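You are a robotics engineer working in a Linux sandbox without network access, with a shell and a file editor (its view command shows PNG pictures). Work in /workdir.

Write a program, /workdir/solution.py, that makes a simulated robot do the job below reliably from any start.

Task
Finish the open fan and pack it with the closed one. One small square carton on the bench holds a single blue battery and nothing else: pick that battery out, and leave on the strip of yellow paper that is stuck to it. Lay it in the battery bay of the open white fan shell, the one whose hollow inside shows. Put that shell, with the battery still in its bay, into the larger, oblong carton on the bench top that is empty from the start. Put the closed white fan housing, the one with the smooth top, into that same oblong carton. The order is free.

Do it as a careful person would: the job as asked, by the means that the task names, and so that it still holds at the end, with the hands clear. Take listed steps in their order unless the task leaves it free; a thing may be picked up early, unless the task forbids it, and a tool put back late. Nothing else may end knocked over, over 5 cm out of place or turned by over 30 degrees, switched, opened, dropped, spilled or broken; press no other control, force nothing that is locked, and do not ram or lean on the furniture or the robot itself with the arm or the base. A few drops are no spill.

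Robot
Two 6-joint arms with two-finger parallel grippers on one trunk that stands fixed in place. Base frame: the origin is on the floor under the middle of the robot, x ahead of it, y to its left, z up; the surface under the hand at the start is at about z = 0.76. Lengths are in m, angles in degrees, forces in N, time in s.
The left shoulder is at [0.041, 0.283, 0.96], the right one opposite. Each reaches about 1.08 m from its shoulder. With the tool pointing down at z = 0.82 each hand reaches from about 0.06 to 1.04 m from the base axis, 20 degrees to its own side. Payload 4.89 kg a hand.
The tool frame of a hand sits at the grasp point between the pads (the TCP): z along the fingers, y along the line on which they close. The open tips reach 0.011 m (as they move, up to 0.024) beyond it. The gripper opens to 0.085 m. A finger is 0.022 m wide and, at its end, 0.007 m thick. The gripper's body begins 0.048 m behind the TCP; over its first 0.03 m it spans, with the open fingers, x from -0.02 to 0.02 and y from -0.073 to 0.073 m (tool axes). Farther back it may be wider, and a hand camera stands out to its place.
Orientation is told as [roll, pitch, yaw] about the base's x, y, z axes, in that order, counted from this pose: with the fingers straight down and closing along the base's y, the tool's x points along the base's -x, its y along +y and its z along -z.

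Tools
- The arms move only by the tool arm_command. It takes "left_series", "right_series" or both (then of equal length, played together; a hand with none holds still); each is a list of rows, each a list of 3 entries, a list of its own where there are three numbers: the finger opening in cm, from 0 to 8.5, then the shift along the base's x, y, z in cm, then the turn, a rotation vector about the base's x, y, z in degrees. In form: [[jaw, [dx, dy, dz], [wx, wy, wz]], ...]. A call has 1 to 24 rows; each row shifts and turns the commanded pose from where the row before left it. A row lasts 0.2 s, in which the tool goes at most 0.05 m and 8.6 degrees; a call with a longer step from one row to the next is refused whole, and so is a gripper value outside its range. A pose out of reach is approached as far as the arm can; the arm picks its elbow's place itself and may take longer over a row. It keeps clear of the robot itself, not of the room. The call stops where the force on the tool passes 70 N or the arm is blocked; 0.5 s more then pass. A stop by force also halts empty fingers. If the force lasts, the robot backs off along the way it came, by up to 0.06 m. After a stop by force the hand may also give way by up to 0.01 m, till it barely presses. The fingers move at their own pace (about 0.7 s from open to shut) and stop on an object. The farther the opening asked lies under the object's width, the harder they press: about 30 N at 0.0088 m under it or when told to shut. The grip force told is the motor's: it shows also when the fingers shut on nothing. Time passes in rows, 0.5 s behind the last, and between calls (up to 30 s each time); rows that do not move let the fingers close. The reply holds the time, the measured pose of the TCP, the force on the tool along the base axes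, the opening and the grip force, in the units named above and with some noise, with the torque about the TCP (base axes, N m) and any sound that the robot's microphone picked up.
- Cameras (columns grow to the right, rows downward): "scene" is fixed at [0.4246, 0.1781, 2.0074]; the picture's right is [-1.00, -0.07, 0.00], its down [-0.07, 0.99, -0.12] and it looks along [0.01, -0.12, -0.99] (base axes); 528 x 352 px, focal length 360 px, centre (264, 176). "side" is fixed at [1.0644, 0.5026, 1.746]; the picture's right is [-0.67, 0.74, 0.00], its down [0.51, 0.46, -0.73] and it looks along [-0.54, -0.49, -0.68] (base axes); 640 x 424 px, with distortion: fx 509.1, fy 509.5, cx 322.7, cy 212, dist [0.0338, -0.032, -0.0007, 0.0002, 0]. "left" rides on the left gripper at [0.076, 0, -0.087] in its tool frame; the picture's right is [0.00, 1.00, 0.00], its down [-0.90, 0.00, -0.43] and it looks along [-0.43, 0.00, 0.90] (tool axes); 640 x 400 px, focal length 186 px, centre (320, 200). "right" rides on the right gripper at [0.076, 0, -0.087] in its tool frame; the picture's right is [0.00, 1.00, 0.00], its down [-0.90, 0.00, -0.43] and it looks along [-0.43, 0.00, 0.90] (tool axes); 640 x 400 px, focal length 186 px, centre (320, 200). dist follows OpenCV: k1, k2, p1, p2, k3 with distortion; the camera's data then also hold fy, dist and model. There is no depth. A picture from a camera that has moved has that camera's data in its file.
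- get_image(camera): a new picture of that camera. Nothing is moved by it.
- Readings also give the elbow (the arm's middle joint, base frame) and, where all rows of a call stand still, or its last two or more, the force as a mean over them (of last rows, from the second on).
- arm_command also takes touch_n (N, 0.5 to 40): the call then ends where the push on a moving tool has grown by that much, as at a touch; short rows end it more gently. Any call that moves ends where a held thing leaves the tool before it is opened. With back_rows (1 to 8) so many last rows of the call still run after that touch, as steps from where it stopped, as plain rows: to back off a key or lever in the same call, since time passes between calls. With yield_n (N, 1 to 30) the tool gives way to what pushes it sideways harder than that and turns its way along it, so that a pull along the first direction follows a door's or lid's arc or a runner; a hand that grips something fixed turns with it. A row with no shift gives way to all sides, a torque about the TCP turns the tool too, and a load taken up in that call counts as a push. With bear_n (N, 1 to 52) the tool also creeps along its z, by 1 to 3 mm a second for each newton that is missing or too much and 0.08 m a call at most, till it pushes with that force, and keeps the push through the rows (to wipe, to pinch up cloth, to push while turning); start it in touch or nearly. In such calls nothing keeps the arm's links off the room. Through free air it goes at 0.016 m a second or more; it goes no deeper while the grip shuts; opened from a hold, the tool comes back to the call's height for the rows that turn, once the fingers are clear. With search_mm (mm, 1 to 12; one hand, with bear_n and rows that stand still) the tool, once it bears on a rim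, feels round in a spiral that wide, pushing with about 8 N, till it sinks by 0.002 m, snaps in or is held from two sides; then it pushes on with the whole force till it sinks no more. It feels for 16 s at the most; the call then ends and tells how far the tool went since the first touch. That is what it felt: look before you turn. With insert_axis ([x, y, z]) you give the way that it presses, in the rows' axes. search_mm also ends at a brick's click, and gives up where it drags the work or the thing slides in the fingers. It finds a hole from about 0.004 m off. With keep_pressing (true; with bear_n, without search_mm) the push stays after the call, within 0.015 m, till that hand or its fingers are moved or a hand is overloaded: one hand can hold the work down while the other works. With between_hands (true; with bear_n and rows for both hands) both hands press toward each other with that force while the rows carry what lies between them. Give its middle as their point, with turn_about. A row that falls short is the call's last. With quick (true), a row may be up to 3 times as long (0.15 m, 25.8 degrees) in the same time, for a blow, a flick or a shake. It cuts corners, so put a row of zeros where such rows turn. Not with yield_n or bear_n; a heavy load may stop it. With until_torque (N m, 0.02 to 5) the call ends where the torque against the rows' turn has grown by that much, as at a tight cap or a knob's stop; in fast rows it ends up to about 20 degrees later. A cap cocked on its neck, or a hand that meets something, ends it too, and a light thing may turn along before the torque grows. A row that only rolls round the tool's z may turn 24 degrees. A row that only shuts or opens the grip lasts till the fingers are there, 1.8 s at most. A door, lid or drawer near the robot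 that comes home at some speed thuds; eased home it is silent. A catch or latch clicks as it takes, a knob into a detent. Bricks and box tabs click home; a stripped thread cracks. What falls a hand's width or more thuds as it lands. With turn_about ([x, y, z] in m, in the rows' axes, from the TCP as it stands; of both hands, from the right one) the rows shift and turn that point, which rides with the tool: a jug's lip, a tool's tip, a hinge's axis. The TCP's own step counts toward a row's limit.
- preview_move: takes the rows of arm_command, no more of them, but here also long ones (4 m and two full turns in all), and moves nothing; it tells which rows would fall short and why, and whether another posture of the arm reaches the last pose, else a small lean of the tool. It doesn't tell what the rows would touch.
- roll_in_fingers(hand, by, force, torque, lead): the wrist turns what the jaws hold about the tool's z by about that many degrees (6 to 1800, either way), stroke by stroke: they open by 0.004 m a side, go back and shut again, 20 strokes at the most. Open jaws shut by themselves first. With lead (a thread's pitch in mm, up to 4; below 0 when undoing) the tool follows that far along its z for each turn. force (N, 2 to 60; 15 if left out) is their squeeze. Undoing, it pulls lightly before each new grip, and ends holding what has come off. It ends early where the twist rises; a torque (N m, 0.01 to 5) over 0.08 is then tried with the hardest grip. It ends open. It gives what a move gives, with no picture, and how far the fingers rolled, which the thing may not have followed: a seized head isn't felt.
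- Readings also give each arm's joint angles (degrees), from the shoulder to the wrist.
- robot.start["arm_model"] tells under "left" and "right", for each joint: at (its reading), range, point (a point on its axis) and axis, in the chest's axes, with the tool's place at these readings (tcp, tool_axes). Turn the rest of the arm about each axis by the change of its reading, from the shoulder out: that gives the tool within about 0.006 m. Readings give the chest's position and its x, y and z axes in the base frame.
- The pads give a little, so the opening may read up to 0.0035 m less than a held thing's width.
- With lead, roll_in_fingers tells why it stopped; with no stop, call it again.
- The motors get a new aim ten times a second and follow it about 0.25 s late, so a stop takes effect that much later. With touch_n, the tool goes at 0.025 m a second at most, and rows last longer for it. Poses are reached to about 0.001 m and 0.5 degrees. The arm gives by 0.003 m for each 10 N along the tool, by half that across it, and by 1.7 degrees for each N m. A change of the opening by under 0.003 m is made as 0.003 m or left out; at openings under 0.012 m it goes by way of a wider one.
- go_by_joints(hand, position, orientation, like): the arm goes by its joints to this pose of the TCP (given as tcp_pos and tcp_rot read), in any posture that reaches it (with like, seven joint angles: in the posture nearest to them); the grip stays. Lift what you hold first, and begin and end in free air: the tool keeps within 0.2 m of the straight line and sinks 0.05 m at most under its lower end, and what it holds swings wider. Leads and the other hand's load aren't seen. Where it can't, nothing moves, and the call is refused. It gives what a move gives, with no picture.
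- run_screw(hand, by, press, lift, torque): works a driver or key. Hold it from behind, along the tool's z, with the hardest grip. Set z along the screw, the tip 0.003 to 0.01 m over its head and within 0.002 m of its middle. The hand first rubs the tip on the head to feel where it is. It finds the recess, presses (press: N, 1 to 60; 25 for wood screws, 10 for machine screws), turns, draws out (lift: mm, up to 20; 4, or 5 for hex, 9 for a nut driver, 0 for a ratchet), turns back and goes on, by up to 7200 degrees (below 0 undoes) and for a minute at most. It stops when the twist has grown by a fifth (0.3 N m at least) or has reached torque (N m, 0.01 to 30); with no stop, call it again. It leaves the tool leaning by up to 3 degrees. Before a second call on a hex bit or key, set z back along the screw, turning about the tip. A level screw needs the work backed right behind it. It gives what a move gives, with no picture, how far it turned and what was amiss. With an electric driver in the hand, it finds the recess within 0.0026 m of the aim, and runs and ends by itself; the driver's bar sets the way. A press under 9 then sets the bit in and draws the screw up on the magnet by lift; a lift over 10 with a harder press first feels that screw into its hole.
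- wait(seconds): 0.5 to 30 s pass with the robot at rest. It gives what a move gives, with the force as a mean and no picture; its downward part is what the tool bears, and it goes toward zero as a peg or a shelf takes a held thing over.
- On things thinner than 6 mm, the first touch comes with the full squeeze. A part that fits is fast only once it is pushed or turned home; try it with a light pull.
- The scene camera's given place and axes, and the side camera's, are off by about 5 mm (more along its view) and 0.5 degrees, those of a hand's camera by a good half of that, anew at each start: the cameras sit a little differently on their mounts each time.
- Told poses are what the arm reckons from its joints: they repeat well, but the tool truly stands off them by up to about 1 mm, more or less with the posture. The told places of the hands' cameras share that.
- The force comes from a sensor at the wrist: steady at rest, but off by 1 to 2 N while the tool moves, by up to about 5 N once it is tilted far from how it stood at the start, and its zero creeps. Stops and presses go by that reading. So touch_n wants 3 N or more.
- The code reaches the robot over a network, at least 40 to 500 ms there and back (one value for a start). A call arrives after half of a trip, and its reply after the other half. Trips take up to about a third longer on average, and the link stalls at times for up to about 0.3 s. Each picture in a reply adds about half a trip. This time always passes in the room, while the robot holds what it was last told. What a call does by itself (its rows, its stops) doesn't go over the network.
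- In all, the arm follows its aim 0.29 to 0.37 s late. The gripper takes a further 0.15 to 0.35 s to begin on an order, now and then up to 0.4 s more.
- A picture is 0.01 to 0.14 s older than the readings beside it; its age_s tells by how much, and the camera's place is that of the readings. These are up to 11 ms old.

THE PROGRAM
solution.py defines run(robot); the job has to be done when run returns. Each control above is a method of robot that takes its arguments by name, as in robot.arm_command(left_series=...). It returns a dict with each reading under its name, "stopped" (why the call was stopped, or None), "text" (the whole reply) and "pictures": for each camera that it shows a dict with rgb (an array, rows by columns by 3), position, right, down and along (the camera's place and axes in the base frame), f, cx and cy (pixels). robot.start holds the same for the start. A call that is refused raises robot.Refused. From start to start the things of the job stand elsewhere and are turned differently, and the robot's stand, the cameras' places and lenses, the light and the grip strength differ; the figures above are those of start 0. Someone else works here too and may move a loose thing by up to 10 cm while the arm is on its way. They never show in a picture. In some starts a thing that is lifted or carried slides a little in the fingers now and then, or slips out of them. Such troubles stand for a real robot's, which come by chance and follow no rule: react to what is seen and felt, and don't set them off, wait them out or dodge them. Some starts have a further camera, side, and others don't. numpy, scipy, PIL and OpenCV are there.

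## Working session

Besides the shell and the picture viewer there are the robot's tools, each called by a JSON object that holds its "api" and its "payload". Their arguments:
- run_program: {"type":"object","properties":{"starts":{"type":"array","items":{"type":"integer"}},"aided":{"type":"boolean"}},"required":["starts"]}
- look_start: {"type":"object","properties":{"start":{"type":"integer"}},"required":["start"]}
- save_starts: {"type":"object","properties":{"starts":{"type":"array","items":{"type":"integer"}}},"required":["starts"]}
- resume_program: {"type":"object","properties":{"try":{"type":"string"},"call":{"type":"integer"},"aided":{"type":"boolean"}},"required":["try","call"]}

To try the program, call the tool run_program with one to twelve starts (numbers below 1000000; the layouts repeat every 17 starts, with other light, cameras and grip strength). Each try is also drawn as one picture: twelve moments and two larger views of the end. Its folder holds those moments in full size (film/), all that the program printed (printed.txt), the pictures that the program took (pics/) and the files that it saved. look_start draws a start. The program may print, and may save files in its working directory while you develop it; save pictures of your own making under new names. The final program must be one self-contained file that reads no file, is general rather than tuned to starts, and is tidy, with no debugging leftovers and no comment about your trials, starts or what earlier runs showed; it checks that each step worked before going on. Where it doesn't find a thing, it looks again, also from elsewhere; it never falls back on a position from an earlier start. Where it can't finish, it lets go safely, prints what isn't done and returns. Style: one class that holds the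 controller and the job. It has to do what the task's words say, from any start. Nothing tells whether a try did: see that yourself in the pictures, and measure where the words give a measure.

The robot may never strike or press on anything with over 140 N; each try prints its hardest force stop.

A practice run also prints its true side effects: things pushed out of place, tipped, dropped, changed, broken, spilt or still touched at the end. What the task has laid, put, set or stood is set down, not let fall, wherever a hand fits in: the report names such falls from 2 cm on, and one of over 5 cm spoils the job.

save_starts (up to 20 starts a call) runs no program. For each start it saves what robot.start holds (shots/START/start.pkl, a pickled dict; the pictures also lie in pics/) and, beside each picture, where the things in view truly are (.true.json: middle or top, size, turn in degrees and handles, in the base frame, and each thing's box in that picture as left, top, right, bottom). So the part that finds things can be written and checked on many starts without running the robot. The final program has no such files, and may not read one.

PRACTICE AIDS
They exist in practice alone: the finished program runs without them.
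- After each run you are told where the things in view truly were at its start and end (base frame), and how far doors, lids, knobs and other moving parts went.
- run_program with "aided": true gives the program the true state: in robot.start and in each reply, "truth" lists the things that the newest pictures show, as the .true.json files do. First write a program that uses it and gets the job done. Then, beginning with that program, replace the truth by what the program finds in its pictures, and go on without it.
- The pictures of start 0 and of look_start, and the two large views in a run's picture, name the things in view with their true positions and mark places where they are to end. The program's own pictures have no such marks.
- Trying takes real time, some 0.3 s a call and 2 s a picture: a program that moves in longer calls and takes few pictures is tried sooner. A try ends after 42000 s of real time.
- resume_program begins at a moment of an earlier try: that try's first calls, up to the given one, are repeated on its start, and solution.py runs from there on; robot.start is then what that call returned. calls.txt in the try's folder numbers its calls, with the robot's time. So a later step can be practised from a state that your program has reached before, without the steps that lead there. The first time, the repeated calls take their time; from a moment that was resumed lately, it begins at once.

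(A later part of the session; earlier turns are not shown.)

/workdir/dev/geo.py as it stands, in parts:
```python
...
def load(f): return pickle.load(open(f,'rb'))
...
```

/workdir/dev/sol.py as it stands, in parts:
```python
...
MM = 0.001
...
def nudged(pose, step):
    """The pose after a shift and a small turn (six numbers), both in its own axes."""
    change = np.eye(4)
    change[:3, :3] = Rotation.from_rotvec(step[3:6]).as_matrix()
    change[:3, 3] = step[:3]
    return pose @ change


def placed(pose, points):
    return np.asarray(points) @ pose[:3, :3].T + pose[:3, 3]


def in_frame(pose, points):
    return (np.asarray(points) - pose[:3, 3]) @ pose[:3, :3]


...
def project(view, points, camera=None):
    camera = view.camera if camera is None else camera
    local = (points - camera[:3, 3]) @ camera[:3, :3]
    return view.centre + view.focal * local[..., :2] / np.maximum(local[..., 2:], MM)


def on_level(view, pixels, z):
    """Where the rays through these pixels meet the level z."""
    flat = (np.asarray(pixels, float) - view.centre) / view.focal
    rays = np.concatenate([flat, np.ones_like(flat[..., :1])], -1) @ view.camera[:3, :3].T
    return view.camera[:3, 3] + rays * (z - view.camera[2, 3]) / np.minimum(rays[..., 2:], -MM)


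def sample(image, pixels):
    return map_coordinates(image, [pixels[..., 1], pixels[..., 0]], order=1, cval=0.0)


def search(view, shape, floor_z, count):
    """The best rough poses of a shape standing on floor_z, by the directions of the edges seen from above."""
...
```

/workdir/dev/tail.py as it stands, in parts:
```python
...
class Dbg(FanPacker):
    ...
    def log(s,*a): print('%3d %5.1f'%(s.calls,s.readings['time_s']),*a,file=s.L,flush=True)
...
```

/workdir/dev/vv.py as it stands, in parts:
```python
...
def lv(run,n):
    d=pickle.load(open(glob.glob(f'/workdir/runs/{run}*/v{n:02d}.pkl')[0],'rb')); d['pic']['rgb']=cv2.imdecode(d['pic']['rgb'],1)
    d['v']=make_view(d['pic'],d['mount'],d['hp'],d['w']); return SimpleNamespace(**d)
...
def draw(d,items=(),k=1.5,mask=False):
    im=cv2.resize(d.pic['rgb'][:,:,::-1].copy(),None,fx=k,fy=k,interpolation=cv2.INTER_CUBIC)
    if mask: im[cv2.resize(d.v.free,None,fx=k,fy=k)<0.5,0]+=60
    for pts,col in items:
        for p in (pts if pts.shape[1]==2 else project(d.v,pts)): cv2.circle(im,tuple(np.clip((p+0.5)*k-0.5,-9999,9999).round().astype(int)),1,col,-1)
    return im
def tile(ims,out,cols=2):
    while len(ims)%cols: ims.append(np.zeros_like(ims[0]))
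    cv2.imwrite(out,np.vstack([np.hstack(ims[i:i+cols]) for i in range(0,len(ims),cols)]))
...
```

{"api": "run_program", "payload": {"starts": [14,15,16,101,102,103,104,105,106,107,108,109], "aided": true}}

```text
start 14: the program ran to its end; ended at 234 s after 109 calls; force stops 0; side effects: none; picture: runs/012_start14/film.png
truly, at the start (base frame, m): taped coiled-lead battery middle [0.402, -0.29, 0.774], turned 0.0 degrees; battery bay top [0.421, -0.06, 0.762], turned 0.0 degrees; fan shell middle [0.428, -0.066, 0.773], turned 0.0 degrees; torn carton middle [0.445, 0.172, 0.797], turned -30.0 degrees; closed fan housing middle [0.701, -0.513, 0.772], turned -76.0 degrees; battery lead middle [0.584, -0.587, 0.762]; battery middle [0.491, -0.593, 0.769], turned -5.0 degrees; battery middle [0.494, -0.622, 0.769], turned 6.0 degrees; release sheet middle [0.44, -0.553, 0.76], its own corners [[0.392, -0.45, 0.76], [0.352, -0.625, 0.761], [0.488, -0.656, 0.762], [0.528, -0.481, 0.76]], 100% lying open; fan wheel middle [0.497, -0.06, 0.772], turned to 0.0 degrees (shut 0.0, open 360.0); fan wheel middle [0.723, -0.579, 0.771], turned to 0.0 degrees (shut 0.0, open 360.0); battery lead middle [0.589, -0.319, 0.763]; battery lead middle [0.546, -0.683, 0.762]; battery middle [0.585, -0.17, 0.769], turned -96.0 degrees; small carton middle [0.385, -0.255, 0.798], turned -88.0 degrees; release sheet middle [0.393, -0.712, 0.76], its own corners [[0.358, -0.597, 0.76], [0.299, -0.788, 0.76], [0.428, -0.827, 0.76], [0.487, -0.636, 0.76]], 100% lying open
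truly, at the end (base frame, m): taped coiled-lead battery middle [0.454, 0.212, 0.776], turned -1.0 degrees; battery bay top [0.457, 0.211, 0.766], turned -1.0 degrees; fan shell middle [0.464, 0.205, 0.777], turned -1.0 degrees; torn carton middle [0.445, 0.172, 0.797], turned -30.0 degrees; closed fan housing middle [0.426, 0.138, 0.777], turned 179.0 degrees
truly, parts that move: fan wheel turns from 0 (shut) to 360 (open) degrees: 0 at the start, 0 to 0 on the way, 0 at the end; fan wheel turns from 0 (shut) to 360 (open) degrees: 0 at the start, 0 to 0 on the way, 0 at the end; fan wheel turns from 0 (shut) to 360 (open) degrees: 0 at the start, -0.1 to 4.1 on the way, 4.1 at the end; fan wheel turns from 0 (shut) to 360 (open) degrees: 0.3 at the start, 0.3 to 0.3 on the way, 0.3 at the end; fan wheel turns from 0 (shut) to 360 (open) degrees: 1.9 at the start, 1.9 to 1.9 on the way, 1.9 at the end; fan wheel turns from 0 (shut) to 360 (open) degrees: 4.9 at the start, 4.9 to 4.9 on the way, 4.9 at the end; fan wheel turns from 0 (shut) to 360 (open) degrees: 5.6 at the start, 5.6 to 5.6 on the way, 5.6 at the end; fan wheel turns from 0 (shut) to 360 (open) degrees: 5.6 at the start, 5.6 to 5.6 on the way, 5.6 at the end
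Setback: the housing slipped out of the fingers.
Setback: the housing slipped out of the fingers.
Done: the fan is finished and packed.

start 15: the program ran to its end; ended at 176 s after 84 calls; force stops 0; side effects: none; picture: runs/012_start15/film.png
truly, at the start (base frame, m): taped coiled-lead battery middle [0.401, -0.24, 0.774], turned 0.0 degrees; battery bay top [0.42, -0.01, 0.762], turned 0.0 degrees; fan shell middle [0.427, -0.016, 0.773], turned 0.0 degrees; torn carton middle [0.356, 0.34, 0.797], turned -73.0 degrees; closed fan housing middle [0.828, -0.209, 0.771], turned -66.0 degrees; small carton middle [0.385, -0.205, 0.798], turned -88.0 degrees; battery lead middle [0.589, -0.269, 0.763]; battery middle [0.585, -0.12, 0.769], turned -96.0 degrees; fan wheel middle [0.497, -0.01, 0.772], turned to 0.0 degrees (shut 0.0, open 360.0)
truly, at the end (base frame, m): taped coiled-lead battery middle [0.384, 0.368, 0.776], turned -43.0 degrees; battery bay top [0.39, 0.363, 0.766], turned -43.0 degrees; fan shell middle [0.391, 0.354, 0.777], turned -43.0 degrees; torn carton middle [0.356, 0.34, 0.797], turned -73.0 degrees; closed fan housing middle [0.322, 0.327, 0.777], turned 137.0 degrees
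truly, parts that move: fan wheel turns from 0 (shut) to 360 (open) degrees: 0 at the start, 0 to 1 on the way, -0 at the end; fan wheel turns from 0 (shut) to 360 (open) degrees: 0 at the start, 0 to 0 on the way, 0 at the end; fan wheel turns from 0 (shut) to 360 (open) degrees: 0 at the start, 0 to 0 on the way, 0 at the end; fan wheel turns from 0 (shut) to 360 (open) degrees: 1 at the start, 1 to 1 on the way, 1 at the end; fan wheel turns from 0 (shut) to 360 (open) degrees: -0.8 at the start, -0.8 to -0.8 on the way, -0.8 at the end; fan wheel turns from 0 (shut) to 360 (open) degrees: -1.6 at the start, -1.6 to -1.6 on the way, -1.6 at the end; fan wheel turns from 0 (shut) to 360 (open) degrees: -1.6 at the start, -1.6 to -1.6 on the way, -1.6 at the end; fan wheel turns from 0 (shut) to 360 (open) degrees: -1.6 at the start, -1.6 to -1.6 on the way, -1.6 at the end
Done: the fan is finished and packed.

start 16: the program ran to its end; ended at 157 s after 80 calls; force stops 0; side effects: none; picture: runs/012_start16/film.png
truly, at the start (base frame, m): taped coiled-lead battery middle [0.451, -0.29, 0.774], turned 0.0 degrees; battery bay top [0.47, -0.06, 0.762], turned 0.0 degrees; fan shell middle [0.477, -0.066, 0.773], turned 0.0 degrees; torn carton middle [0.408, 0.185, 0.797], turned 146.0 degrees; closed fan housing middle [0.875, -0.213, 0.771], turned -81.0 degrees; small carton middle [0.435, -0.255, 0.798], turned -88.0 degrees; battery lead middle [0.639, -0.319, 0.763]; fan wheel middle [0.547, -0.06, 0.772], turned to 0.0 degrees (shut 0.0, open 360.0); battery middle [0.635, -0.17, 0.769], turned -96.0 degrees
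truly, at the end (base frame, m): taped coiled-lead battery middle [0.418, 0.223, 0.776], turned -4.0 degrees; battery bay top [0.42, 0.222, 0.766], turned -5.0 degrees; fan shell middle [0.427, 0.216, 0.777], turned -5.0 degrees; torn carton middle [0.408, 0.185, 0.797], turned 146.0 degrees; closed fan housing middle [0.388, 0.153, 0.777], turned 176.0 degrees
truly, parts that move: fan wheel turns from 0 (shut) to 360 (open) degrees: 0 at the start, -0.1 to 0.2 on the way, -0.1 at the end; fan wheel turns from 0 (shut) to 360 (open) degrees: 0 at the start, 0 to 0 on the way, 0 at the end; fan wheel turns from 0 (shut) to 360 (open) degrees: 0 at the start, 0 to 0 on the way, 0 at the end; fan wheel turns from 0 (shut) to 360 (open) degrees: 0.6 at the start, 0.6 to 0.6 on the way, 0.6 at the end; fan wheel turns from 0 (shut) to 360 (open) degrees: 0.2 at the start, 0.2 to 0.2 on the way, 0.2 at the end; fan wheel turns from 0 (shut) to 360 (open) degrees: 1.3 at the start, 1.3 to 1.3 on the way, 1.3 at the end; fan wheel turns from 0 (shut) to 360 (open) degrees: 1.3 at the start, 1.3 to 1.3 on the way, 1.3 at the end; fan wheel turns from 0 (shut) to 360 (open) degrees: 1.3 at the start, 1.3 to 1.3 on the way, 1.3 at the end
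Done: the fan is finished and packed.

start 101: the program ran to its end; ended at 170 s after 80 calls; force stops 0; side effects: none; picture: runs/012_start101/film.png
truly, at the start (base frame, m): taped coiled-lead battery middle [0.451, -0.29, 0.774], turned 0.0 degrees; battery bay top [0.47, -0.06, 0.762], turned 0.0 degrees; fan shell middle [0.477, -0.066, 0.773], turned 0.0 degrees; torn carton middle [0.408, 0.185, 0.797], turned 146.0 degrees; closed fan housing middle [0.875, -0.213, 0.771], turned -81.0 degrees; battery lead middle [0.639, -0.319, 0.763]; small carton middle [0.435, -0.255, 0.798], turned -88.0 degrees; battery middle [0.635, -0.17, 0.769], turned -96.0 degrees; fan wheel middle [0.547, -0.06, 0.772], turned to 0.0 degrees (shut 0.0, open 360.0); release sheet middle [0.49, -0.553, 0.76], its own corners [[0.442, -0.45, 0.76], [0.401, -0.625, 0.761], [0.538, -0.656, 0.762], [0.578, -0.481, 0.76]], 100% lying open; battery middle [0.541, -0.593, 0.769], turned -5.0 degrees; battery lead middle [0.634, -0.587, 0.762]; battery middle [0.544, -0.622, 0.769], turned 6.0 degrees; fan wheel middle [0.891, -0.28, 0.77], turned to 0.0 degrees (shut 0.0, open 360.0)
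truly, at the end (base frame, m): taped coiled-lead battery middle [0.419, 0.225, 0.776], turned -4.0 degrees; battery bay top [0.42, 0.223, 0.766], turned -4.0 degrees; fan shell middle [0.427, 0.217, 0.777], turned -4.0 degrees; torn carton middle [0.408, 0.185, 0.797], turned 146.0 degrees; closed fan housing middle [0.388, 0.153, 0.777], turned 175.0 degrees
truly, parts that move: fan wheel turns from 0 (shut) to 360 (open) degrees: 0 at the start, 0 to 0 on the way, 0 at the end; fan wheel turns from 0 (shut) to 360 (open) degrees: 0 at the start, 0 to 0 on the way, 0 at the end; fan wheel turns from 0 (shut) to 360 (open) degrees: 0 at the start, 0 to 0.1 on the way, 0 at the end; fan wheel turns from 0 (shut) to 360 (open) degrees: 0.7 at the start, 0.7 to 0.7 on the way, 0.7 at the end; fan wheel turns from 0 (shut) to 360 (open) degrees: 0.1 at the start, 0.1 to 0.1 on the way, 0.1 at the end; fan wheel turns from 0 (shut) to 360 (open) degrees: 1.4 at the start, 1.4 to 1.4 on the way, 1.4 at the end; fan wheel turns from 0 (shut) to 360 (open) degrees: 1.4 at the start, 1.4 to 1.4 on the way, 1.4 at the end; fan wheel turns from 0 (shut) to 360 (open) degrees: 1.4 at the start, 1.4 to 1.4 on the way, 1.4 at the end
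Done: the fan is finished and packed.

start 102: the program ran to its end; ended at 171 s after 83 calls; force stops 0; side effects: none; picture: runs/012_start102/film.png
truly, at the start (base frame, m): taped coiled-lead battery middle [0.401, -0.24, 0.774], turned 0.0 degrees; battery bay top [0.42, -0.01, 0.762], turned 0.0 degrees; fan shell middle [0.427, -0.016, 0.773], turned 0.0 degrees; torn carton middle [0.368, 0.321, 0.797], turned 114.0 degrees; closed fan housing middle [0.867, -0.276, 0.771], turned -73.0 degrees; small carton middle [0.385, -0.205, 0.798], turned -88.0 degrees; battery lead middle [0.589, -0.269, 0.763]; battery middle [0.585, -0.12, 0.769], turned -96.0 degrees; fan wheel middle [0.497, -0.01, 0.772], turned to 0.0 degrees (shut 0.0, open 360.0)
truly, at the end (base frame, m): taped coiled-lead battery middle [0.396, 0.346, 0.776], turned -36.0 degrees; battery bay top [0.399, 0.347, 0.766], turned -36.0 degrees; fan shell middle [0.401, 0.339, 0.777], turned -36.0 degrees; torn carton middle [0.368, 0.321, 0.797], turned 114.0 degrees; closed fan housing middle [0.335, 0.303, 0.777], turned 144.0 degrees
truly, parts that move: fan wheel turns from 0 (shut) to 360 (open) degrees: 0 at the start, 0 to 1 on the way, 0 at the end; fan wheel turns from 0 (shut) to 360 (open) degrees: -0.9 at the start, -0.9 to -0.9 on the way, -0.9 at the end; fan wheel turns from 0 (shut) to 360 (open) degrees: 1 at the start, 1 to 1 on the way, 1 at the end; fan wheel turns from 0 (shut) to 360 (open) degrees: -1.8 at the start, -1.8 to -1.8 on the way, -1.8 at the end; fan wheel turns from 0 (shut) to 360 (open) degrees: -1.8 at the start, -1.8 to -1.8 on the way, -1.8 at the end; fan wheel turns from 0 (shut) to 360 (open) degrees: -1.8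 at the start, -1.8 to -1.8 on the way, -1.8 at the end; fan wheel turns from 0 (shut) to 360 (open) degrees: -1.8 at the start, -1.8 to -1.7 on the way, -1.7 at the end
Done: the fan is finished and packed.

start 103: the program ran to its end; ended at 153 s after 81 calls; force stops 0; side effects: none; picture: runs/012_start103/film.png
truly, at the start (base frame, m): taped coiled-lead battery middle [0.401, -0.24, 0.774], turned 0.0 degrees; battery bay top [0.42, -0.01, 0.762], turned 0.0 degrees; fan shell middle [0.427, -0.016, 0.773], turned 0.0 degrees; torn carton middle [0.486, 0.206, 0.797], turned -173.0 degrees; closed fan housing middle [0.688, -0.148, 0.772], turned 57.0 degrees; small carton middle [0.385, -0.205, 0.798], turned -88.0 degrees; battery lead middle [0.589, -0.269, 0.763]; battery middle [0.585, -0.12, 0.769], turned -96.0 degrees; fan wheel middle [0.497, -0.01, 0.772], turned to 0.0 degrees (shut 0.0, open 360.0); release sheet middle [0.44, -0.503, 0.76], its own corners [[0.392, -0.4, 0.76], [0.351, -0.575, 0.761], [0.488, -0.606, 0.762], [0.528, -0.431, 0.76]], 100% lying open; battery middle [0.491, -0.543, 0.769], turned -5.0 degrees
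truly, at the end (base frame, m): taped coiled-lead battery middle [0.468, 0.242, 0.776], turned 37.0 degrees; battery bay top [0.47, 0.243, 0.766], turned 37.0 degrees; fan shell middle [0.478, 0.243, 0.777], turned 37.0 degrees; torn carton middle [0.486, 0.206, 0.797], turned -173.0 degrees; closed fan housing middle [0.492, 0.169, 0.777], turned -143.0 degrees
truly, parts that move: fan wheel turns from 0 (shut) to 360 (open) degrees: 0 at the start, 0 to 0 on the way, 0 at the end; fan wheel turns from 0 (shut) to 360 (open) degrees: 0 at the start, 0 to 0 on the way, -0 at the end; fan wheel turns from 0 (shut) to 360 (open) degrees: -0 at the start, -0 to -0 on the way, -0 at the end; fan wheel turns from 0 (shut) to 360 (open) degrees: -0 at the start, -0 to -0 on the way, -0 at the end; fan wheel turns from 0 (shut) to 360 (open) degrees: -0.1 at the start, -0.1 to -0.1 on the way, -0.1 at the end; fan wheel turns from 0 (shut) to 360 (open) degrees: -0.1 at the start, -0.1 to -0.1 on the way, -0.1 at the end; fan wheel turns from 0 (shut) to 360 (open) degrees: -0.1 at the start, -0.1 to -0.1 on the way, -0.1 at the end; fan wheel turns from 0 (shut) to 360 (open) degrees: -0.1 at the start, -0.1 to -0.1 on the way, -0.1 at the end
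Done: the fan is finished and packed.

start 104: the program ran to its end; ended at 184 s after 81 calls; force stops 0; side effects: none; picture: runs/012_start104/film.png
truly, at the start (base frame, m): taped coiled-lead battery middle [0.402, -0.24, 0.774], turned 0.0 degrees; battery bay top [0.421, -0.01, 0.762], turned 0.0 degrees; fan shell middle [0.428, -0.016, 0.773], turned 0.0 degrees; torn carton middle [0.425, 0.295, 0.797], turned 142.0 degrees; closed fan housing middle [0.695, -0.521, 0.772], turned -116.0 degrees; battery lead middle [0.589, -0.269, 0.763]; small carton middle [0.385, -0.205, 0.798], turned -88.0 degrees; fan wheel middle [0.497, -0.01, 0.772], turned to 0.0 degrees (shut 0.0, open 360.0); battery middle [0.585, -0.12, 0.769], turned -96.0 degrees; release sheet middle [0.44, -0.503, 0.76], its own corners [[0.392, -0.4, 0.76], [0.352, -0.575, 0.761], [0.488, -0.606, 0.762], [0.528, -0.431, 0.76]], 100% lying open; battery middle [0.491, -0.543, 0.769], turned -5.0 degrees; battery lead middle [0.584, -0.537, 0.762]; battery middle [0.494, -0.572, 0.769], turned 6.0 degrees
truly, at the end (base frame, m): taped coiled-lead battery middle [0.436, 0.33, 0.776], turned -8.0 degrees; battery bay top [0.438, 0.332, 0.766], turned -8.0 degrees; fan shell middle [0.445, 0.326, 0.777], turned -8.0 degrees; torn carton middle [0.425, 0.295, 0.797], turned 142.0 degrees; closed fan housing middle [0.403, 0.264, 0.777], turned 172.0 degrees
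truly, parts that move: fan wheel turns from 0 (shut) to 360 (open) degrees: 0 at the start, 0 to 0.8 on the way, 0.8 at the end; fan wheel turns from 0 (shut) to 360 (open) degrees: 0 at the start, 0 to 0 on the way, 0 at the end; fan wheel turns from 0 (shut) to 360 (open) degrees: 0 at the start, 0 to 0 on the way, 0 at the end; fan wheel turns from 0 (shut) to 360 (open) degrees: 1.7 at the start, 1.7 to 1.7 on the way, 1.7 at the end; fan wheel turns from 0 (shut) to 360 (open) degrees: 0.1 at the start, 0.1 to 0.1 on the way, 0.1 at the end; fan wheel turns from 0 (shut) to 360 (open) degrees: 1.7 at the start, 1.7 to 1.7 on the way, 1.7 at the end; fan wheel turns from 0 (shut) to 360 (open) degrees: 1.7 at the start, 1.7 to 1.7 on the way, 1.7 at the end; fan wheel turns from 0 (shut) to 360 (open) degrees: 1.7 at the start, 1.7 to 1.7 on the way, 1.7 at the end
Done: the fan is finished and packed.

start 105: the program ran to its end; ended at 171 s after 83 calls; force stops 0; side effects: none; picture: runs/012_start105/film.png
truly, at the start (base frame, m): taped coiled-lead battery middle [0.401, -0.24, 0.774], turned 0.0 degrees; battery bay top [0.42, -0.01, 0.762], turned 0.0 degrees; fan shell middle [0.427, -0.016, 0.773], turned 0.0 degrees; torn carton middle [0.451, 0.159, 0.797], turned -97.0 degrees; closed fan housing middle [0.684, -0.137, 0.772], turned -133.0 degrees; battery lead middle [0.589, -0.269, 0.763]; battery lead middle [0.584, -0.537, 0.762]; battery middle [0.491, -0.543, 0.769], turned -5.0 degrees; fan wheel middle [0.497, -0.01, 0.772], turned to 0.0 degrees (shut 0.0, open 360.0); battery middle [0.494, -0.572, 0.769], turned 6.0 degrees; release sheet middle [0.44, -0.503, 0.76], its own corners [[0.392, -0.4, 0.76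], [0.351, -0.575, 0.761], [0.488, -0.606, 0.762], [0.528, -0.431, 0.76]], 100% lying open; fan wheel middle [0.641, -0.192, 0.772], turned to -0.0 degrees (shut 0.0, open 360.0); battery lead middle [0.545, -0.633, 0.762]; battery middle [0.585, -0.12, 0.769], turned -96.0 degrees; small carton middle [0.385, -0.205, 0.798], turned -88.0 degrees
truly, at the end (base frame, m): taped coiled-lead battery middle [0.518, 0.206, 0.776], turned -67.0 degrees; battery bay top [0.521, 0.206, 0.766], turned -67.0 degrees; fan shell middle [0.519, 0.197, 0.777], turned -67.0 degrees; torn carton middle [0.482, 0.199, 0.797], turned -97.0 degrees; closed fan housing middle [0.444, 0.202, 0.777], turned 112.0 degrees
truly, parts that move: fan wheel turns from 0 (shut) to 360 (open) degrees: 0 at the start, 0 to 0 on the way, -0 at the end; fan wheel turns from 0 (shut) to 360 (open) degrees: -0 at the start, -0 to -0 on the way, 0 at the end; fan wheel turns from 0 (shut) to 360 (open) degrees: -0 at the start, -0 to 0.7 on the way, 0.7 at the end; fan wheel turns from 0 (shut) to 360 (open) degrees: 0.1 at the start, 0.1 to 0.1 on the way, 0.1 at the end; fan wheel turns from 0 (shut) to 360 (open) degrees: 0.1 at the start, 0.1 to 0.1 on the way, 0.1 at the end; fan wheel turns from 0 (shut) to 360 (open) degrees: 0.7 at the start, 0.7 to 0.7 on the way, 0.7 at the end; fan wheel turns from 0 (shut) to 360 (open) degrees: 0.7 at the start, 0.7 to 0.7 on the way, 0.7 at the end; fan wheel turns from 0 (shut) to 360 (open) degrees: 0.7 at the start, 0.7 to 0.7 on the way, 0.7 at the end
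Done: the fan is finished and packed.

start 106: the program ran to its end; ended at 166 s after 83 calls; force stops 0; side effects: none; picture: runs/012_start106/film.png
truly, at the start (base frame, m): taped coiled-lead battery middle [0.401, -0.24, 0.774], turned 0.0 degrees; battery bay top [0.42, -0.01, 0.762], turned 0.0 degrees; fan shell middle [0.427, -0.016, 0.773], turned 0.0 degrees; torn carton middle [0.37, 0.349, 0.797], turned 72.0 degrees; closed fan housing middle [0.805, -0.166, 0.772], turned -3.0 degrees; battery lead middle [0.589, -0.269, 0.763]; battery middle [0.585, -0.12, 0.769], turned -96.0 degrees; small carton middle [0.385, -0.205, 0.798], turned -88.0 degrees; fan wheel middle [0.497, -0.01, 0.772], turned to 0.0 degrees (shut 0.0, open 360.0)
truly, at the end (base frame, m): taped coiled-lead battery middle [0.409, 0.348, 0.776], turned -77.0 degrees; battery bay top [0.41, 0.348, 0.766], turned -78.0 degrees; fan shell middle [0.406, 0.34, 0.777], turned -78.0 degrees; torn carton middle [0.37, 0.349, 0.797], turned 72.0 degrees; closed fan housing middle [0.334, 0.358, 0.777], turned 102.0 degrees
truly, parts that move: fan wheel turns from 0 (shut) to 360 (open) degrees: 0 at the start, -0.2 to 0.4 on the way, 0.3 at the end; fan wheel turns from 0 (shut) to 360 (open) degrees: 0 at the start, 0 to 0 on the way, 0 at the end; fan wheel turns from 0 (shut) to 360 (open) degrees: -0 at the start, -0 to -0 on the way, -0 at the end; fan wheel turns from 0 (shut) to 360 (open) degrees: 0.2 at the start, 0.2 to 0.2 on the way, 0.2 at the end; fan wheel turns from 0 (shut) to 360 (open) degrees: 0.4 at the start, 0.4 to 0.4 on the way, 0.4 at the end; fan wheel turns from 0 (shut) to 360 (open) degrees: 0.1 at the start, 0.1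 to 0.1 on the way, 0.1 at the end; fan wheel turns from 0 (shut) to 360 (open) degrees: 0.1 at the start, 0.1 to 0.1 on the way, 0.1 at the end; fan wheel turns from 0 (shut) to 360 (open) degrees: 0.1 at the start, 0.1 to 0.1 on the way, 0.1 at the end
Done: the fan is finished and packed.

start 107: the program ran to its end; ended at 206 s after 99 calls; force stops 0; side effects: none; picture: runs/012_start107/film.png
truly, at the start (base frame, m): taped coiled-lead battery middle [0.451, -0.29, 0.774], turned 0.0 degrees; battery bay top [0.47, -0.06, 0.762], turned 0.0 degrees; fan shell middle [0.477, -0.066, 0.773], turned 0.0 degrees; torn carton middle [0.423, 0.126, 0.797], turned -109.0 degrees; closed fan housing middle [0.855, -0.554, 0.772], turned -4.0 degrees; fan wheel middle [0.547, -0.06, 0.772], turned to 0.0 degrees (shut 0.0, open 360.0); battery middle [0.635, -0.17, 0.769], turned -96.0 degrees; small carton middle [0.435, -0.255, 0.798], turned -88.0 degrees; battery lead middle [0.639, -0.319, 0.763]; release sheet middle [0.49, -0.553, 0.76], its own corners [[0.442, -0.45, 0.76], [0.401, -0.625, 0.761], [0.538, -0.656, 0.762], [0.578, -0.481, 0.76]], 100% lying open; battery middle [0.541, -0.593, 0.769], turned -5.0 degrees; battery middle [0.544, -0.622, 0.769], turned 6.0 degrees; battery lead middle [0.634, -0.587, 0.762]
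truly, at the end (base frame, m): taped coiled-lead battery middle [0.463, 0.125, 0.776], turned -79.0 degrees; battery bay top [0.464, 0.124, 0.766], turned -79.0 degrees; fan shell middle [0.46, 0.116, 0.777], turned -79.0 degrees; torn carton middle [0.423, 0.126, 0.797], turned -109.0 degrees; closed fan housing middle [0.388, 0.136, 0.777], turned 101.0 degrees
truly, parts that move: fan wheel turns from 0 (shut) to 360 (open) degrees: 0 at the start, -0.1 to 0.8 on the way, 0.6 at the end; fan wheel turns from 0 (shut) to 360 (open) degrees: 0.6 at the start, 0.6 to 0.6 on the way, 0.6 at the end; fan wheel turns from 0 (shut) to 360 (open) degrees: 0.6 at the start, 0.6 to 0.6 on the way, 0.6 at the end; fan wheel turns from 0 (shut) to 360 (open) degrees: 0.6 at the start, 0.6 to 0.6 on the way, 0.6 at the end; fan wheel turns from 0 (shut) to 360 (open) degrees: 0.6 at the start, 0.6 to 0.6 on the way, 0.6 at the end; fan wheel turns from 0 (shut) to 360 (open) degrees: 0.6 at the start, 0.6 to 0.6 on the way, 0.6 at the end; fan wheel turns from 0 (shut) to 360 (open) degrees: 0.6 at the start, 0.6 to 0.6 on the way, 0.6 at the end; fan wheel turns from 0 (shut) to 360 (open) degrees: 0.6 at the start, 0.6 to 0.6 on the way, 0.6 at the end
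Setback: the housing slipped out of the fingers.
Done: the fan is finished and packed.

start 108: the program ran to its end; ended at 191 s after 92 calls; force stops 0; side effects: none; picture: runs/012_start108/film.png
truly, at the start (base frame, m): taped coiled-lead battery middle [0.401, -0.24, 0.774], turned 0.0 degrees; battery bay top [0.42, -0.01, 0.762], turned 0.0 degrees; fan shell middle [0.427, -0.016, 0.773], turned 0.0 degrees; torn carton middle [0.523, 0.377, 0.797], turned 86.0 degrees; closed fan housing middle [0.772, -0.137, 0.771], turned 92.0 degrees; battery lead middle [0.589, -0.269, 0.763]; battery middle [0.585, -0.12, 0.769], turned -96.0 degrees; small carton middle [0.385, -0.205, 0.798], turned -88.0 degrees; battery lead middle [0.584, -0.537, 0.762]; release sheet middle [0.44, -0.503, 0.76], its own corners [[0.392, -0.4, 0.76], [0.351, -0.575, 0.761], [0.488, -0.606, 0.762], [0.528, -0.431, 0.76]], 100% lying open; battery middle [0.491, -0.543, 0.769], turned -5.0 degrees; fan wheel middle [0.764, -0.068, 0.77], turned to 0.1 degrees (shut 0.0, open 360.0); fan wheel middle [0.497, -0.01, 0.772], turned to 0.0 degrees (shut 0.0, open 360.0); battery middle [0.494, -0.572, 0.769], turned 6.0 degrees
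truly, at the end (base frame, m): taped coiled-lead battery middle [0.561, 0.387, 0.776], turned -65.0 degrees; battery bay top [0.563, 0.386, 0.766], turned -64.0 degrees; fan shell middle [0.561, 0.377, 0.777], turned -64.0 degrees; torn carton middle [0.523, 0.377, 0.797], turned 86.0 degrees; closed fan housing middle [0.487, 0.379, 0.777], turned 115.0 degrees
truly, parts that move: fan wheel turns from 0 (shut) to 360 (open) degrees: 0.1 at the start, 0.1 to 0.1 on the way, 0.1 at the end; fan wheel turns from 0 (shut) to 360 (open) degrees: 0 at the start, 0 to 0 on the way, -0 at the end; fan wheel turns from 0 (shut) to 360 (open) degrees: 0 at the start, 0 to 0.5 on the way, 0.2 at the end; fan wheel turns from 0 (shut) to 360 (open) degrees: -0.3 at the start, -0.3 to -0.3 on the way, -0.3 at the end; fan wheel turns from 0 (shut) to 360 (open) degrees: -0.3 at the start, -0.3 to -0.3 on the way, -0.3 at the end; fan wheel turns from 0 (shut) to 360 (open) degrees: 0.5 at the start, 0.5 to 0.5 on the way, 0.5 at the end; fan wheel turns from 0 (shut) to 360 (open) degrees: 0.2 at the start, 0.2 to 0.2 on the way, 0.2 at the end; fan wheel turns from 0 (shut) to 360 (open) degrees: 0.2 at the start, 0.2 to 0.2 on the way, 0.2 at the end
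Done: the fan is finished and packed.

start 109: the program ran to its end; ended at 195 s after 84 calls; force stops 0; side effects: none; picture: runs/012_start109/film.png
truly, at the start (base frame, m): taped coiled-lead battery middle [0.401, -0.29, 0.774], turned 0.0 degrees; battery bay top [0.42, -0.06, 0.762], turned 0.0 degrees; fan shell middle [0.427, -0.066, 0.773], turned 0.0 degrees; torn carton middle [0.346, 0.169, 0.797], turned -17.0 degrees; closed fan housing middle [0.804, -0.647, 0.772], turned -44.0 degrees; battery lead middle [0.589, -0.319, 0.763]; small carton middle [0.385, -0.255, 0.798], turned -88.0 degrees; release sheet middle [0.44, -0.553, 0.76], its own corners [[0.392, -0.45, 0.76], [0.351, -0.625, 0.761], [0.488, -0.656, 0.762], [0.528, -0.481, 0.76]], 100% lying open; battery middle [0.491, -0.593, 0.769], turned -5.0 degrees; battery middle [0.585, -0.17, 0.769], turned -96.0 degrees; battery lead middle [0.584, -0.587, 0.762]; battery middle [0.494, -0.622, 0.769], turned 6.0 degrees; fan wheel middle [0.497, -0.06, 0.772], turned to 0.0 degrees (shut 0.0, open 360.0); battery lead middle [0.545, -0.683, 0.762]
truly, at the end (base frame, m): taped coiled-lead battery middle [0.342, 0.207, 0.776], turned 11.0 degrees; battery bay top [0.346, 0.209, 0.766], turned 13.0 degrees; fan shell middle [0.354, 0.205, 0.777], turned 13.0 degrees; torn carton middle [0.346, 0.169, 0.797], turned -17.0 degrees; closed fan housing middle [0.338, 0.132, 0.777], turned -168.0 degrees
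truly, parts that move: fan wheel turns from 0 (shut) to 360 (open) degrees: 0 at the start, -0.5 to 0.5 on the way, -0.5 at the end; fan wheel turns from 0 (shut) to 360 (open) degrees: -1.7 at the start, -1.7 to -1.7 on the way, -1.7 at the end; fan wheel turns from 0 (shut) to 360 (open) degrees: -0.1 at the start, -0.1 to -0.1 on the way, -0.1 at the end; fan wheel turns from 0 (shut) to 360 (open) degrees: -1.7 at the start, -1.7 to -1.7 on the way, -1.7 at the end; fan wheel turns from 0 (shut) to 360 (open) degrees: -1.7 at the start, -1.7 to -1.7 on the way, -1.7 at the end; fan wheel turns from 0 (shut) to 360 (open) degrees: -1.7 at the start, -1.7 to -1.7 on the way, -1.7 at the end
Done: the fan is finished and packed.
```

```bash
cd /workdir; sed -n '/GRIP shell/,/GRIP housing/p' runs/011_start6/log.txt | cut -c1-170 | grep -v "spot oblong"; for r in runs/012_start*; do echo ${r#runs/012_} $(grep "seated True" $r/log.txt | sed -n '1p;$p' | cut -c25-40 | cut -d'|' -f1); done | paste - - ; grep -h "left the tool" runs/012*/log.txt | cut -c1-140;  grep -h " load " runs/01[12]*/log.txt | sed 's/.*load //' | awk '{print}' | grep -c SAME
```

```text
 37  89.0 GRIP shell left [10.0 0.0 26.7 | 0.0 0.0 0.0] open 72 w 51.9 room 31.9
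 41 103.0 LOOK 13 left [431.7 -64.5 889.5 | -0.1 0.0 -79.7]
 43 107.8 LOOK 14 left [476.2 -9.2 890.1 | 0.0 -0.1 0.0]
 45 112.9 LOOK 15 left [431.1 43.8 890.4 | 0.1 0.2 80.4]
 45 112.9    mount [-2.3 -1.8  2.5] [-0.09  0.22  0.06] ERR(1.8 0.2 0.0 -0.1) tilt 0
 47 117.9 LOOK 16 left [462.4 -10.3 890.2 | 0.2 0.0 0.0]
 47 117.9    spot shell [422.2 -10.4 760.0 | 0.0 0.0 -0.1] ERR(2.1 -0.1 0.0 -0.1) tilt 0
 47 117.9 GRIP shell left [10.0 0.0 26.7 | 0.0 0.0 0.0] open 72 w 51.9 room 31.2
 50 124.7 LOOK 17 left [431.8 -10.2 814.8 | -0.1 0.2 -0.0]
 50 124.7    spot shell [422.1 -10.6 760.0 | 0.0 0.0 -0.1] ERR(2.0 -0.3 0.0 -0.1) tilt 0
 52 129.9 JAW 43.9 -> 50.8 21.6N [432.3 -10.6 787.2 | -0.1 0.2 -0.0] [0.0, 0.3, 0.7]
 55 137.3 LOOK 18 left [568.0 376.3 889.5 | 0.2 -0.2 -64.0] load [0.6 0.6 -31.6 | 0.0 0.0 -0.3]  ERR(1.1 0.5 -2.1 -0.3) tilt 1
 55 137.3 PLACE [-38.5 -10.9 4.0 | 0.0 0.0 120.0] room 11.0 reach True goal [562.7 385.4 795.6 | -0.0 -0.0 -64.1]
 58 147.0 STOP stopped in row 9 (left hand): TOUCH [563.0 385.4 794.2 | 0.1 -0.1 -63.9] [0.1, 0.3, 1.7] 0.0486 16.9
 59 149.0 JAW 56.9 -> 57.7 0.0N [563.0 385.4 794.2 | 0.1 -0.1 -63.9] [0.2, 0.8, 1.4]
 63 156.1 LOOK 19 left [538.7 375.8 969.8 | -0.4 0.2 -4.7]
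 65 160.3 LOOK 20 left [581.4 349.1 890.2 | 0.0 -0.1 -64.1]
 65 160.3    spot shell [564.0 385.7 764.0 | 0.0 0.0 -64.3] ERR(0.4 0.8 0.0 -0.3) tilt 0
 65 160.3    seated True [-10.3 0.7 10.0 | 0.0 0.0 -179.9]
 68 169.1 LOOK 21 left [758.4 -106.1 890.0 | 0.1 -0.4 93.3]
 68 169.1    spot housing [768.3 -144.6 760.0 | 0.0 0.0 92.2] ERR(-0.6 -1.7 2.0 0.2) tilt 0
 68 169.1 GRIP housing left [10.0 0.0 26.7 | 0.0 0.0 180.0] open 72 w 51.9 room 53.4
start101 [-2.9 1.5 10.0 [-2.7 1.2 10.0	start102 [-2.6 -2.2 10.0 [-3.5 -1.8 10.0
start103 [-2.2 0.4 10.0 [-2.2 0.5 10.0	start104 [-2.7 -2.6 10.0 [-2.8 -3.0 10.0
start105 [-2.2 -3.0 10.0 [-2.8 -2.8 10.0	start106 [-1.1 -0.8 10.0 [-1.5 -1.6 10.0
start107 [-2.2 -0.6 10.0 [-3.0 -0.6 10.0	start108 [-2.4 -2.6 10.0 [-2.5 -1.9 10.0
start109 [-0.4 -0.3 10.0 [-4.7 -0.6 10.0	start14 [-2.5 1.0 10.0 [-4.4 0.5 10.0
start15 [-2.7 -0.1 10.0 [-10.5 0.3 10.0	start16 [-2.9 1.0 10.0 [-3.0 0.6 10.0
 68 141.4 STOP stopped in row 6 (right hand): the held thing left the tool [857.1 -548.8 869.6 | -0.0 0.1 -3.3] [-1.1, 0.1, -0.9] 0.0444 0.2
 64 127.4 STOP stopped in row 6 (right hand): the held thing left the tool [707.9 -513.4 883.2 | -0.5 -0.3 103.8] [-0.4, -0.4, -0.2] 0.0432 
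 78 162.4 STOP stopped in row 7 (right hand): the held thing left the tool [702.0 -519.8 884.5 | 0.0 -0.5 95.6] [0.2, -0.1, -0.7] 0.0417 1.0
0
```

```bash
cd /workdir && python3 - <<'E'
import re,glob,numpy as np
rows={}
for f in sorted(glob.glob('runs/01[012]_*/log.txt')):
    name=None
    for l in open(f):
        m=re.search(r'GRIP (\w+) \w+ \[(.*?)\]',l)
        if m: name=m.group(1); g=m.group(2)
        m=re.search(r'load \[(.*?)\] (SAME)? ?ERR\((.*?)\)',l)
        if m:
            e=np.array(m.group(3).split(),float); rows.setdefault(name,[]).append(e)
            ld=np.array(m.group(1).replace('|','').split(),float)
            if m.group(2) or np.abs(e[:3]).max()>3.5 or abs(ld[4])>4 or (name=='battery' and abs(ld[0])>3): print(f[5:-8],name,'grip',g,'load',m.group(1),m.group(2),e)
for k,v in rows.items(): v=np.array(v); print(k,len(v),v.mean(0).round(1),v.std(0).round(1))
E
```

```text
010_start5 shell grip -24.5 0.0 28.7 | 0.0 12.0 180.0 load -16.9 -2.1 -32.6 | 0.1 11.4 -179.7 None [ 0.1  2.1 -0.1  0.1]
011_start6 housing grip 10.0 0.0 22.7 | 0.0 0.0 0.0 load -6.5 1.8 -19.4 | 0.0 -0.4 -0.0 None [0.1 1.1 4.  0.3]
012_start107 shell grip -24.5 0.0 28.7 | 0.0 12.0 180.0 load -18.6 0.8 -33.2 | -0.0 11.5 180.0 None [-0.5 -1.1 -0.  -0.2]
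battery 52 [-0.9 -0.1 -0.3 -0. ] [1.2 0.3 0.4 0.3]
shell 26 [ 0.5 -0.5 -1.4  0. ] [1.  1.2 0.9 0.3]
housing 25 [-0.2 -0.1  1.5  0. ] [1.2 1.2 1.6 0.4]
```

```bash
cd /workdir && python3 - <<'E'
import sys; sys.path.insert(0,'dev')
from vv import *
d=lv('011_start6',20)
for k,t in d.truth.items():
    if 'bay' in k or 'taped' in k or 'shell' in k or 'torn' in k: print(t)
ims=[]
for r,n in (('011_start6',12),('011_start6',20),('012_start15',None)):
    if n is None: n=max(int(p[-6:-4]) for p in glob.glob('/workdir/runs/012_start15/v*.pkl'))-1
    d=lv(r,n); k=3
    c=(project(d.v,placed(d.poses['shell'],[0,0,.01]))*k).astype(int)
    im=np.pad(draw(d,[],k),((400,400),(400,400),(0,0))); c+=400
    ims.append(im[c[1]-380:c[1]+300,c[0]-170:c[0]+170])
tile(ims,'dev/t1.png',3)
E
grep " load " runs/012_start15/log.txt runs/012_start109/log.txt runs/012_start14/log.txt| sed 's/runs.012_//; s/.log.txt.*load//'
```

```text
{'name': 'taped coiled-lead battery', 'centre': [0.56, 0.394, 0.776], 'size': [0.071, 0.018, 0.019], 'yaw': -64.0, 'tilt': 0, 'foot_top_z': [0.766, 0.786]}
{'name': 'battery bay', 'top': [0.563, 0.386, 0.766], 'size': [0.08, 0.023], 'yaw': -64.0}
{'name': 'fan shell', 'centre': [0.561, 0.377, 0.777], 'size': [0.195, 0.067, 0.026], 'yaw': -64.0, 'tilt': 0, 'foot_top_z': [0.764, 0.79]}
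{'name': 'torn carton', 'centre': [0.523, 0.377, 0.797], 'size': [0.2, 0.24, 0.075], 'yaw': 86.0, 'tilt': 0, 'foot_top_z': [0.76, 0.835]}
start15 [0.0 -0.0 -19.4 | 5.0 0.6 0.1]  ERR(-2.6 0.5 -0.3 -0.1) tilt 2
start15 [0.0 -0.0 -19.4 | 5.0 0.6 0.1]  ERR(-2.9 0.0 -0.4 -0.1) tilt 3
start15 [-0.6 -0.2 -31.7 | 0.0 0.3 -0.4]  ERR(-1.4 -0.5 -2.0 0.2) tilt 1
start15 [-2.9 -0.3 -41.2 | -0.0 -1.6 0.2]  ERR(2.1 -1.3 -0.3 -0.5) tilt 4
start109 [-0.4 -0.0 -19.4 | 5.0 2.0 0.2]  ERR(0.3 0.1 0.4 -0.0) tilt 5
start109 [-0.1 0.0 -19.4 | 5.0 1.7 0.1]  ERR(0.4 0.4 -0.2 -0.1) tilt 5
start109 [-3.5 0.8 -31.0 | 0.0 0.1 -0.3]  ERR(1.9 0.7 -2.2 0.5) tilt 0
start109 [-8.1 0.6 -30.6 | 0.0 1.8 -0.0]  ERR(-0.7 -0.5 -1.5 0.1) tilt 1
start14 [-0.7 0.0 -19.4 | -5.0 2.1 179.8]  ERR(-0.1 -0.5 -0.6 -0.4) tilt 3
start14 [-0.0 -0.0 -19.4 | -5.0 0.7 179.9]  ERR(-0.1 0.0 -1.6 -0.3) tilt 2
start14 [-10.0 0.8 -28.3 | -0.0 -0.1 0.5]  ERR(1.9 0.9 -1.2 0.0) tilt 0
start14 [2.2 1.1 -26.4 | -0.0 1.9 179.7]  ERR(-1.5 -1.8 2.2 -0.5) tilt 1
```

View /workdir/dev/t1.png

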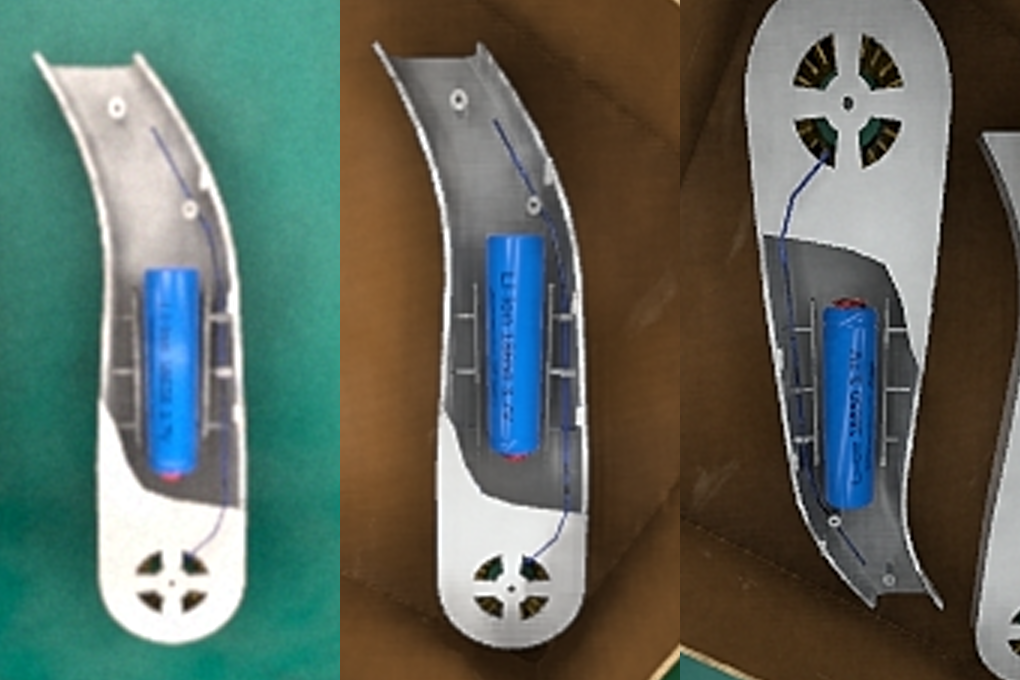

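```bash
cd /workdir/dev && cat > t_post.py <<'E'
from vv import *
from scipy.ndimage import gaussian_filter
for run in ('011_start6','012_start15','012_start103'):
    L=open(glob.glob(f'/workdir/runs/{run}/log.txt')[0]).read().split('\n')
    ns=[int(l.split()[3]) for l in L[:[i for i,l in enumerate(L) if 'mount' in l][0]] if 'LOOK' in l][-3:]
    last=lv(run,ns[-1]+1); S=last.poses['shell']
    for guess in ((-56,6),(-81,-16)):
        A=[];B=[]
        for n in ns:
            d=lv(run,n); d.v.camera=nudged(d.v.told,last.mount)
            w=gaussian_filter(d.v.white,1.3)-gaussian_filter(d.v.white,3)
            c=np.array([project(d.v,placed(S,np.array([guess[0]+a,guess[1]+b,z])*MM)) for z in np.arange(8,20,.5) for a in np.arange(-2,2.1,.5) for b in np.arange(-2,2.1,.5)])
            p=c[np.argmax(sample(w,c))]
            o=in_frame(S,d.v.camera[:3,3]); r=in_frame(S,on_level(d.v,p,.76))-o; r/=np.linalg.norm(r)
            M=np.eye(3)-np.outer(r,r); A.append(M); B.append(M@o)
        x,res,*_=np.linalg.lstsq(np.vstack(A),np.hstack(B),rcond=None); print(run,(x*1000).round(1),np.sqrt(res)*1000)
ims=[]
for n in (7,8,9,10):
    d=lv('011_start6',n); k=3
    c=(project(d.v,d.poses['battery'][:3,3] if not d.load else (d.hp@np.linalg.inv(d.load[1]))[:3,3])*k).astype(int) if 'battery' in d.poses else np.array([320,200])*k
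    im=np.pad(draw(d,[],k),((400,400),(400,400),(0,0))); c+=400
    ims.append(im[c[1]-250:c[1]+250,c[0]-150:c[0]+150])
tile(ims,'t1.png',4)
E
python3 t_post.py
```

```text
011_start6 [-53.4   6.8  11.4] [0.17457496]
011_start6 [-78.1 -15.5  24.2] [5.50916839]
012_start15 [-54.    6.8   9.9] [1.20777485]
012_start15 [-80.2 -16.7  21.1] [3.10707355]
012_start103 [-53.1   6.6  12.4] [0.53162226]
012_start103 [-79.3 -15.1  27.1] [2.69639994]
```

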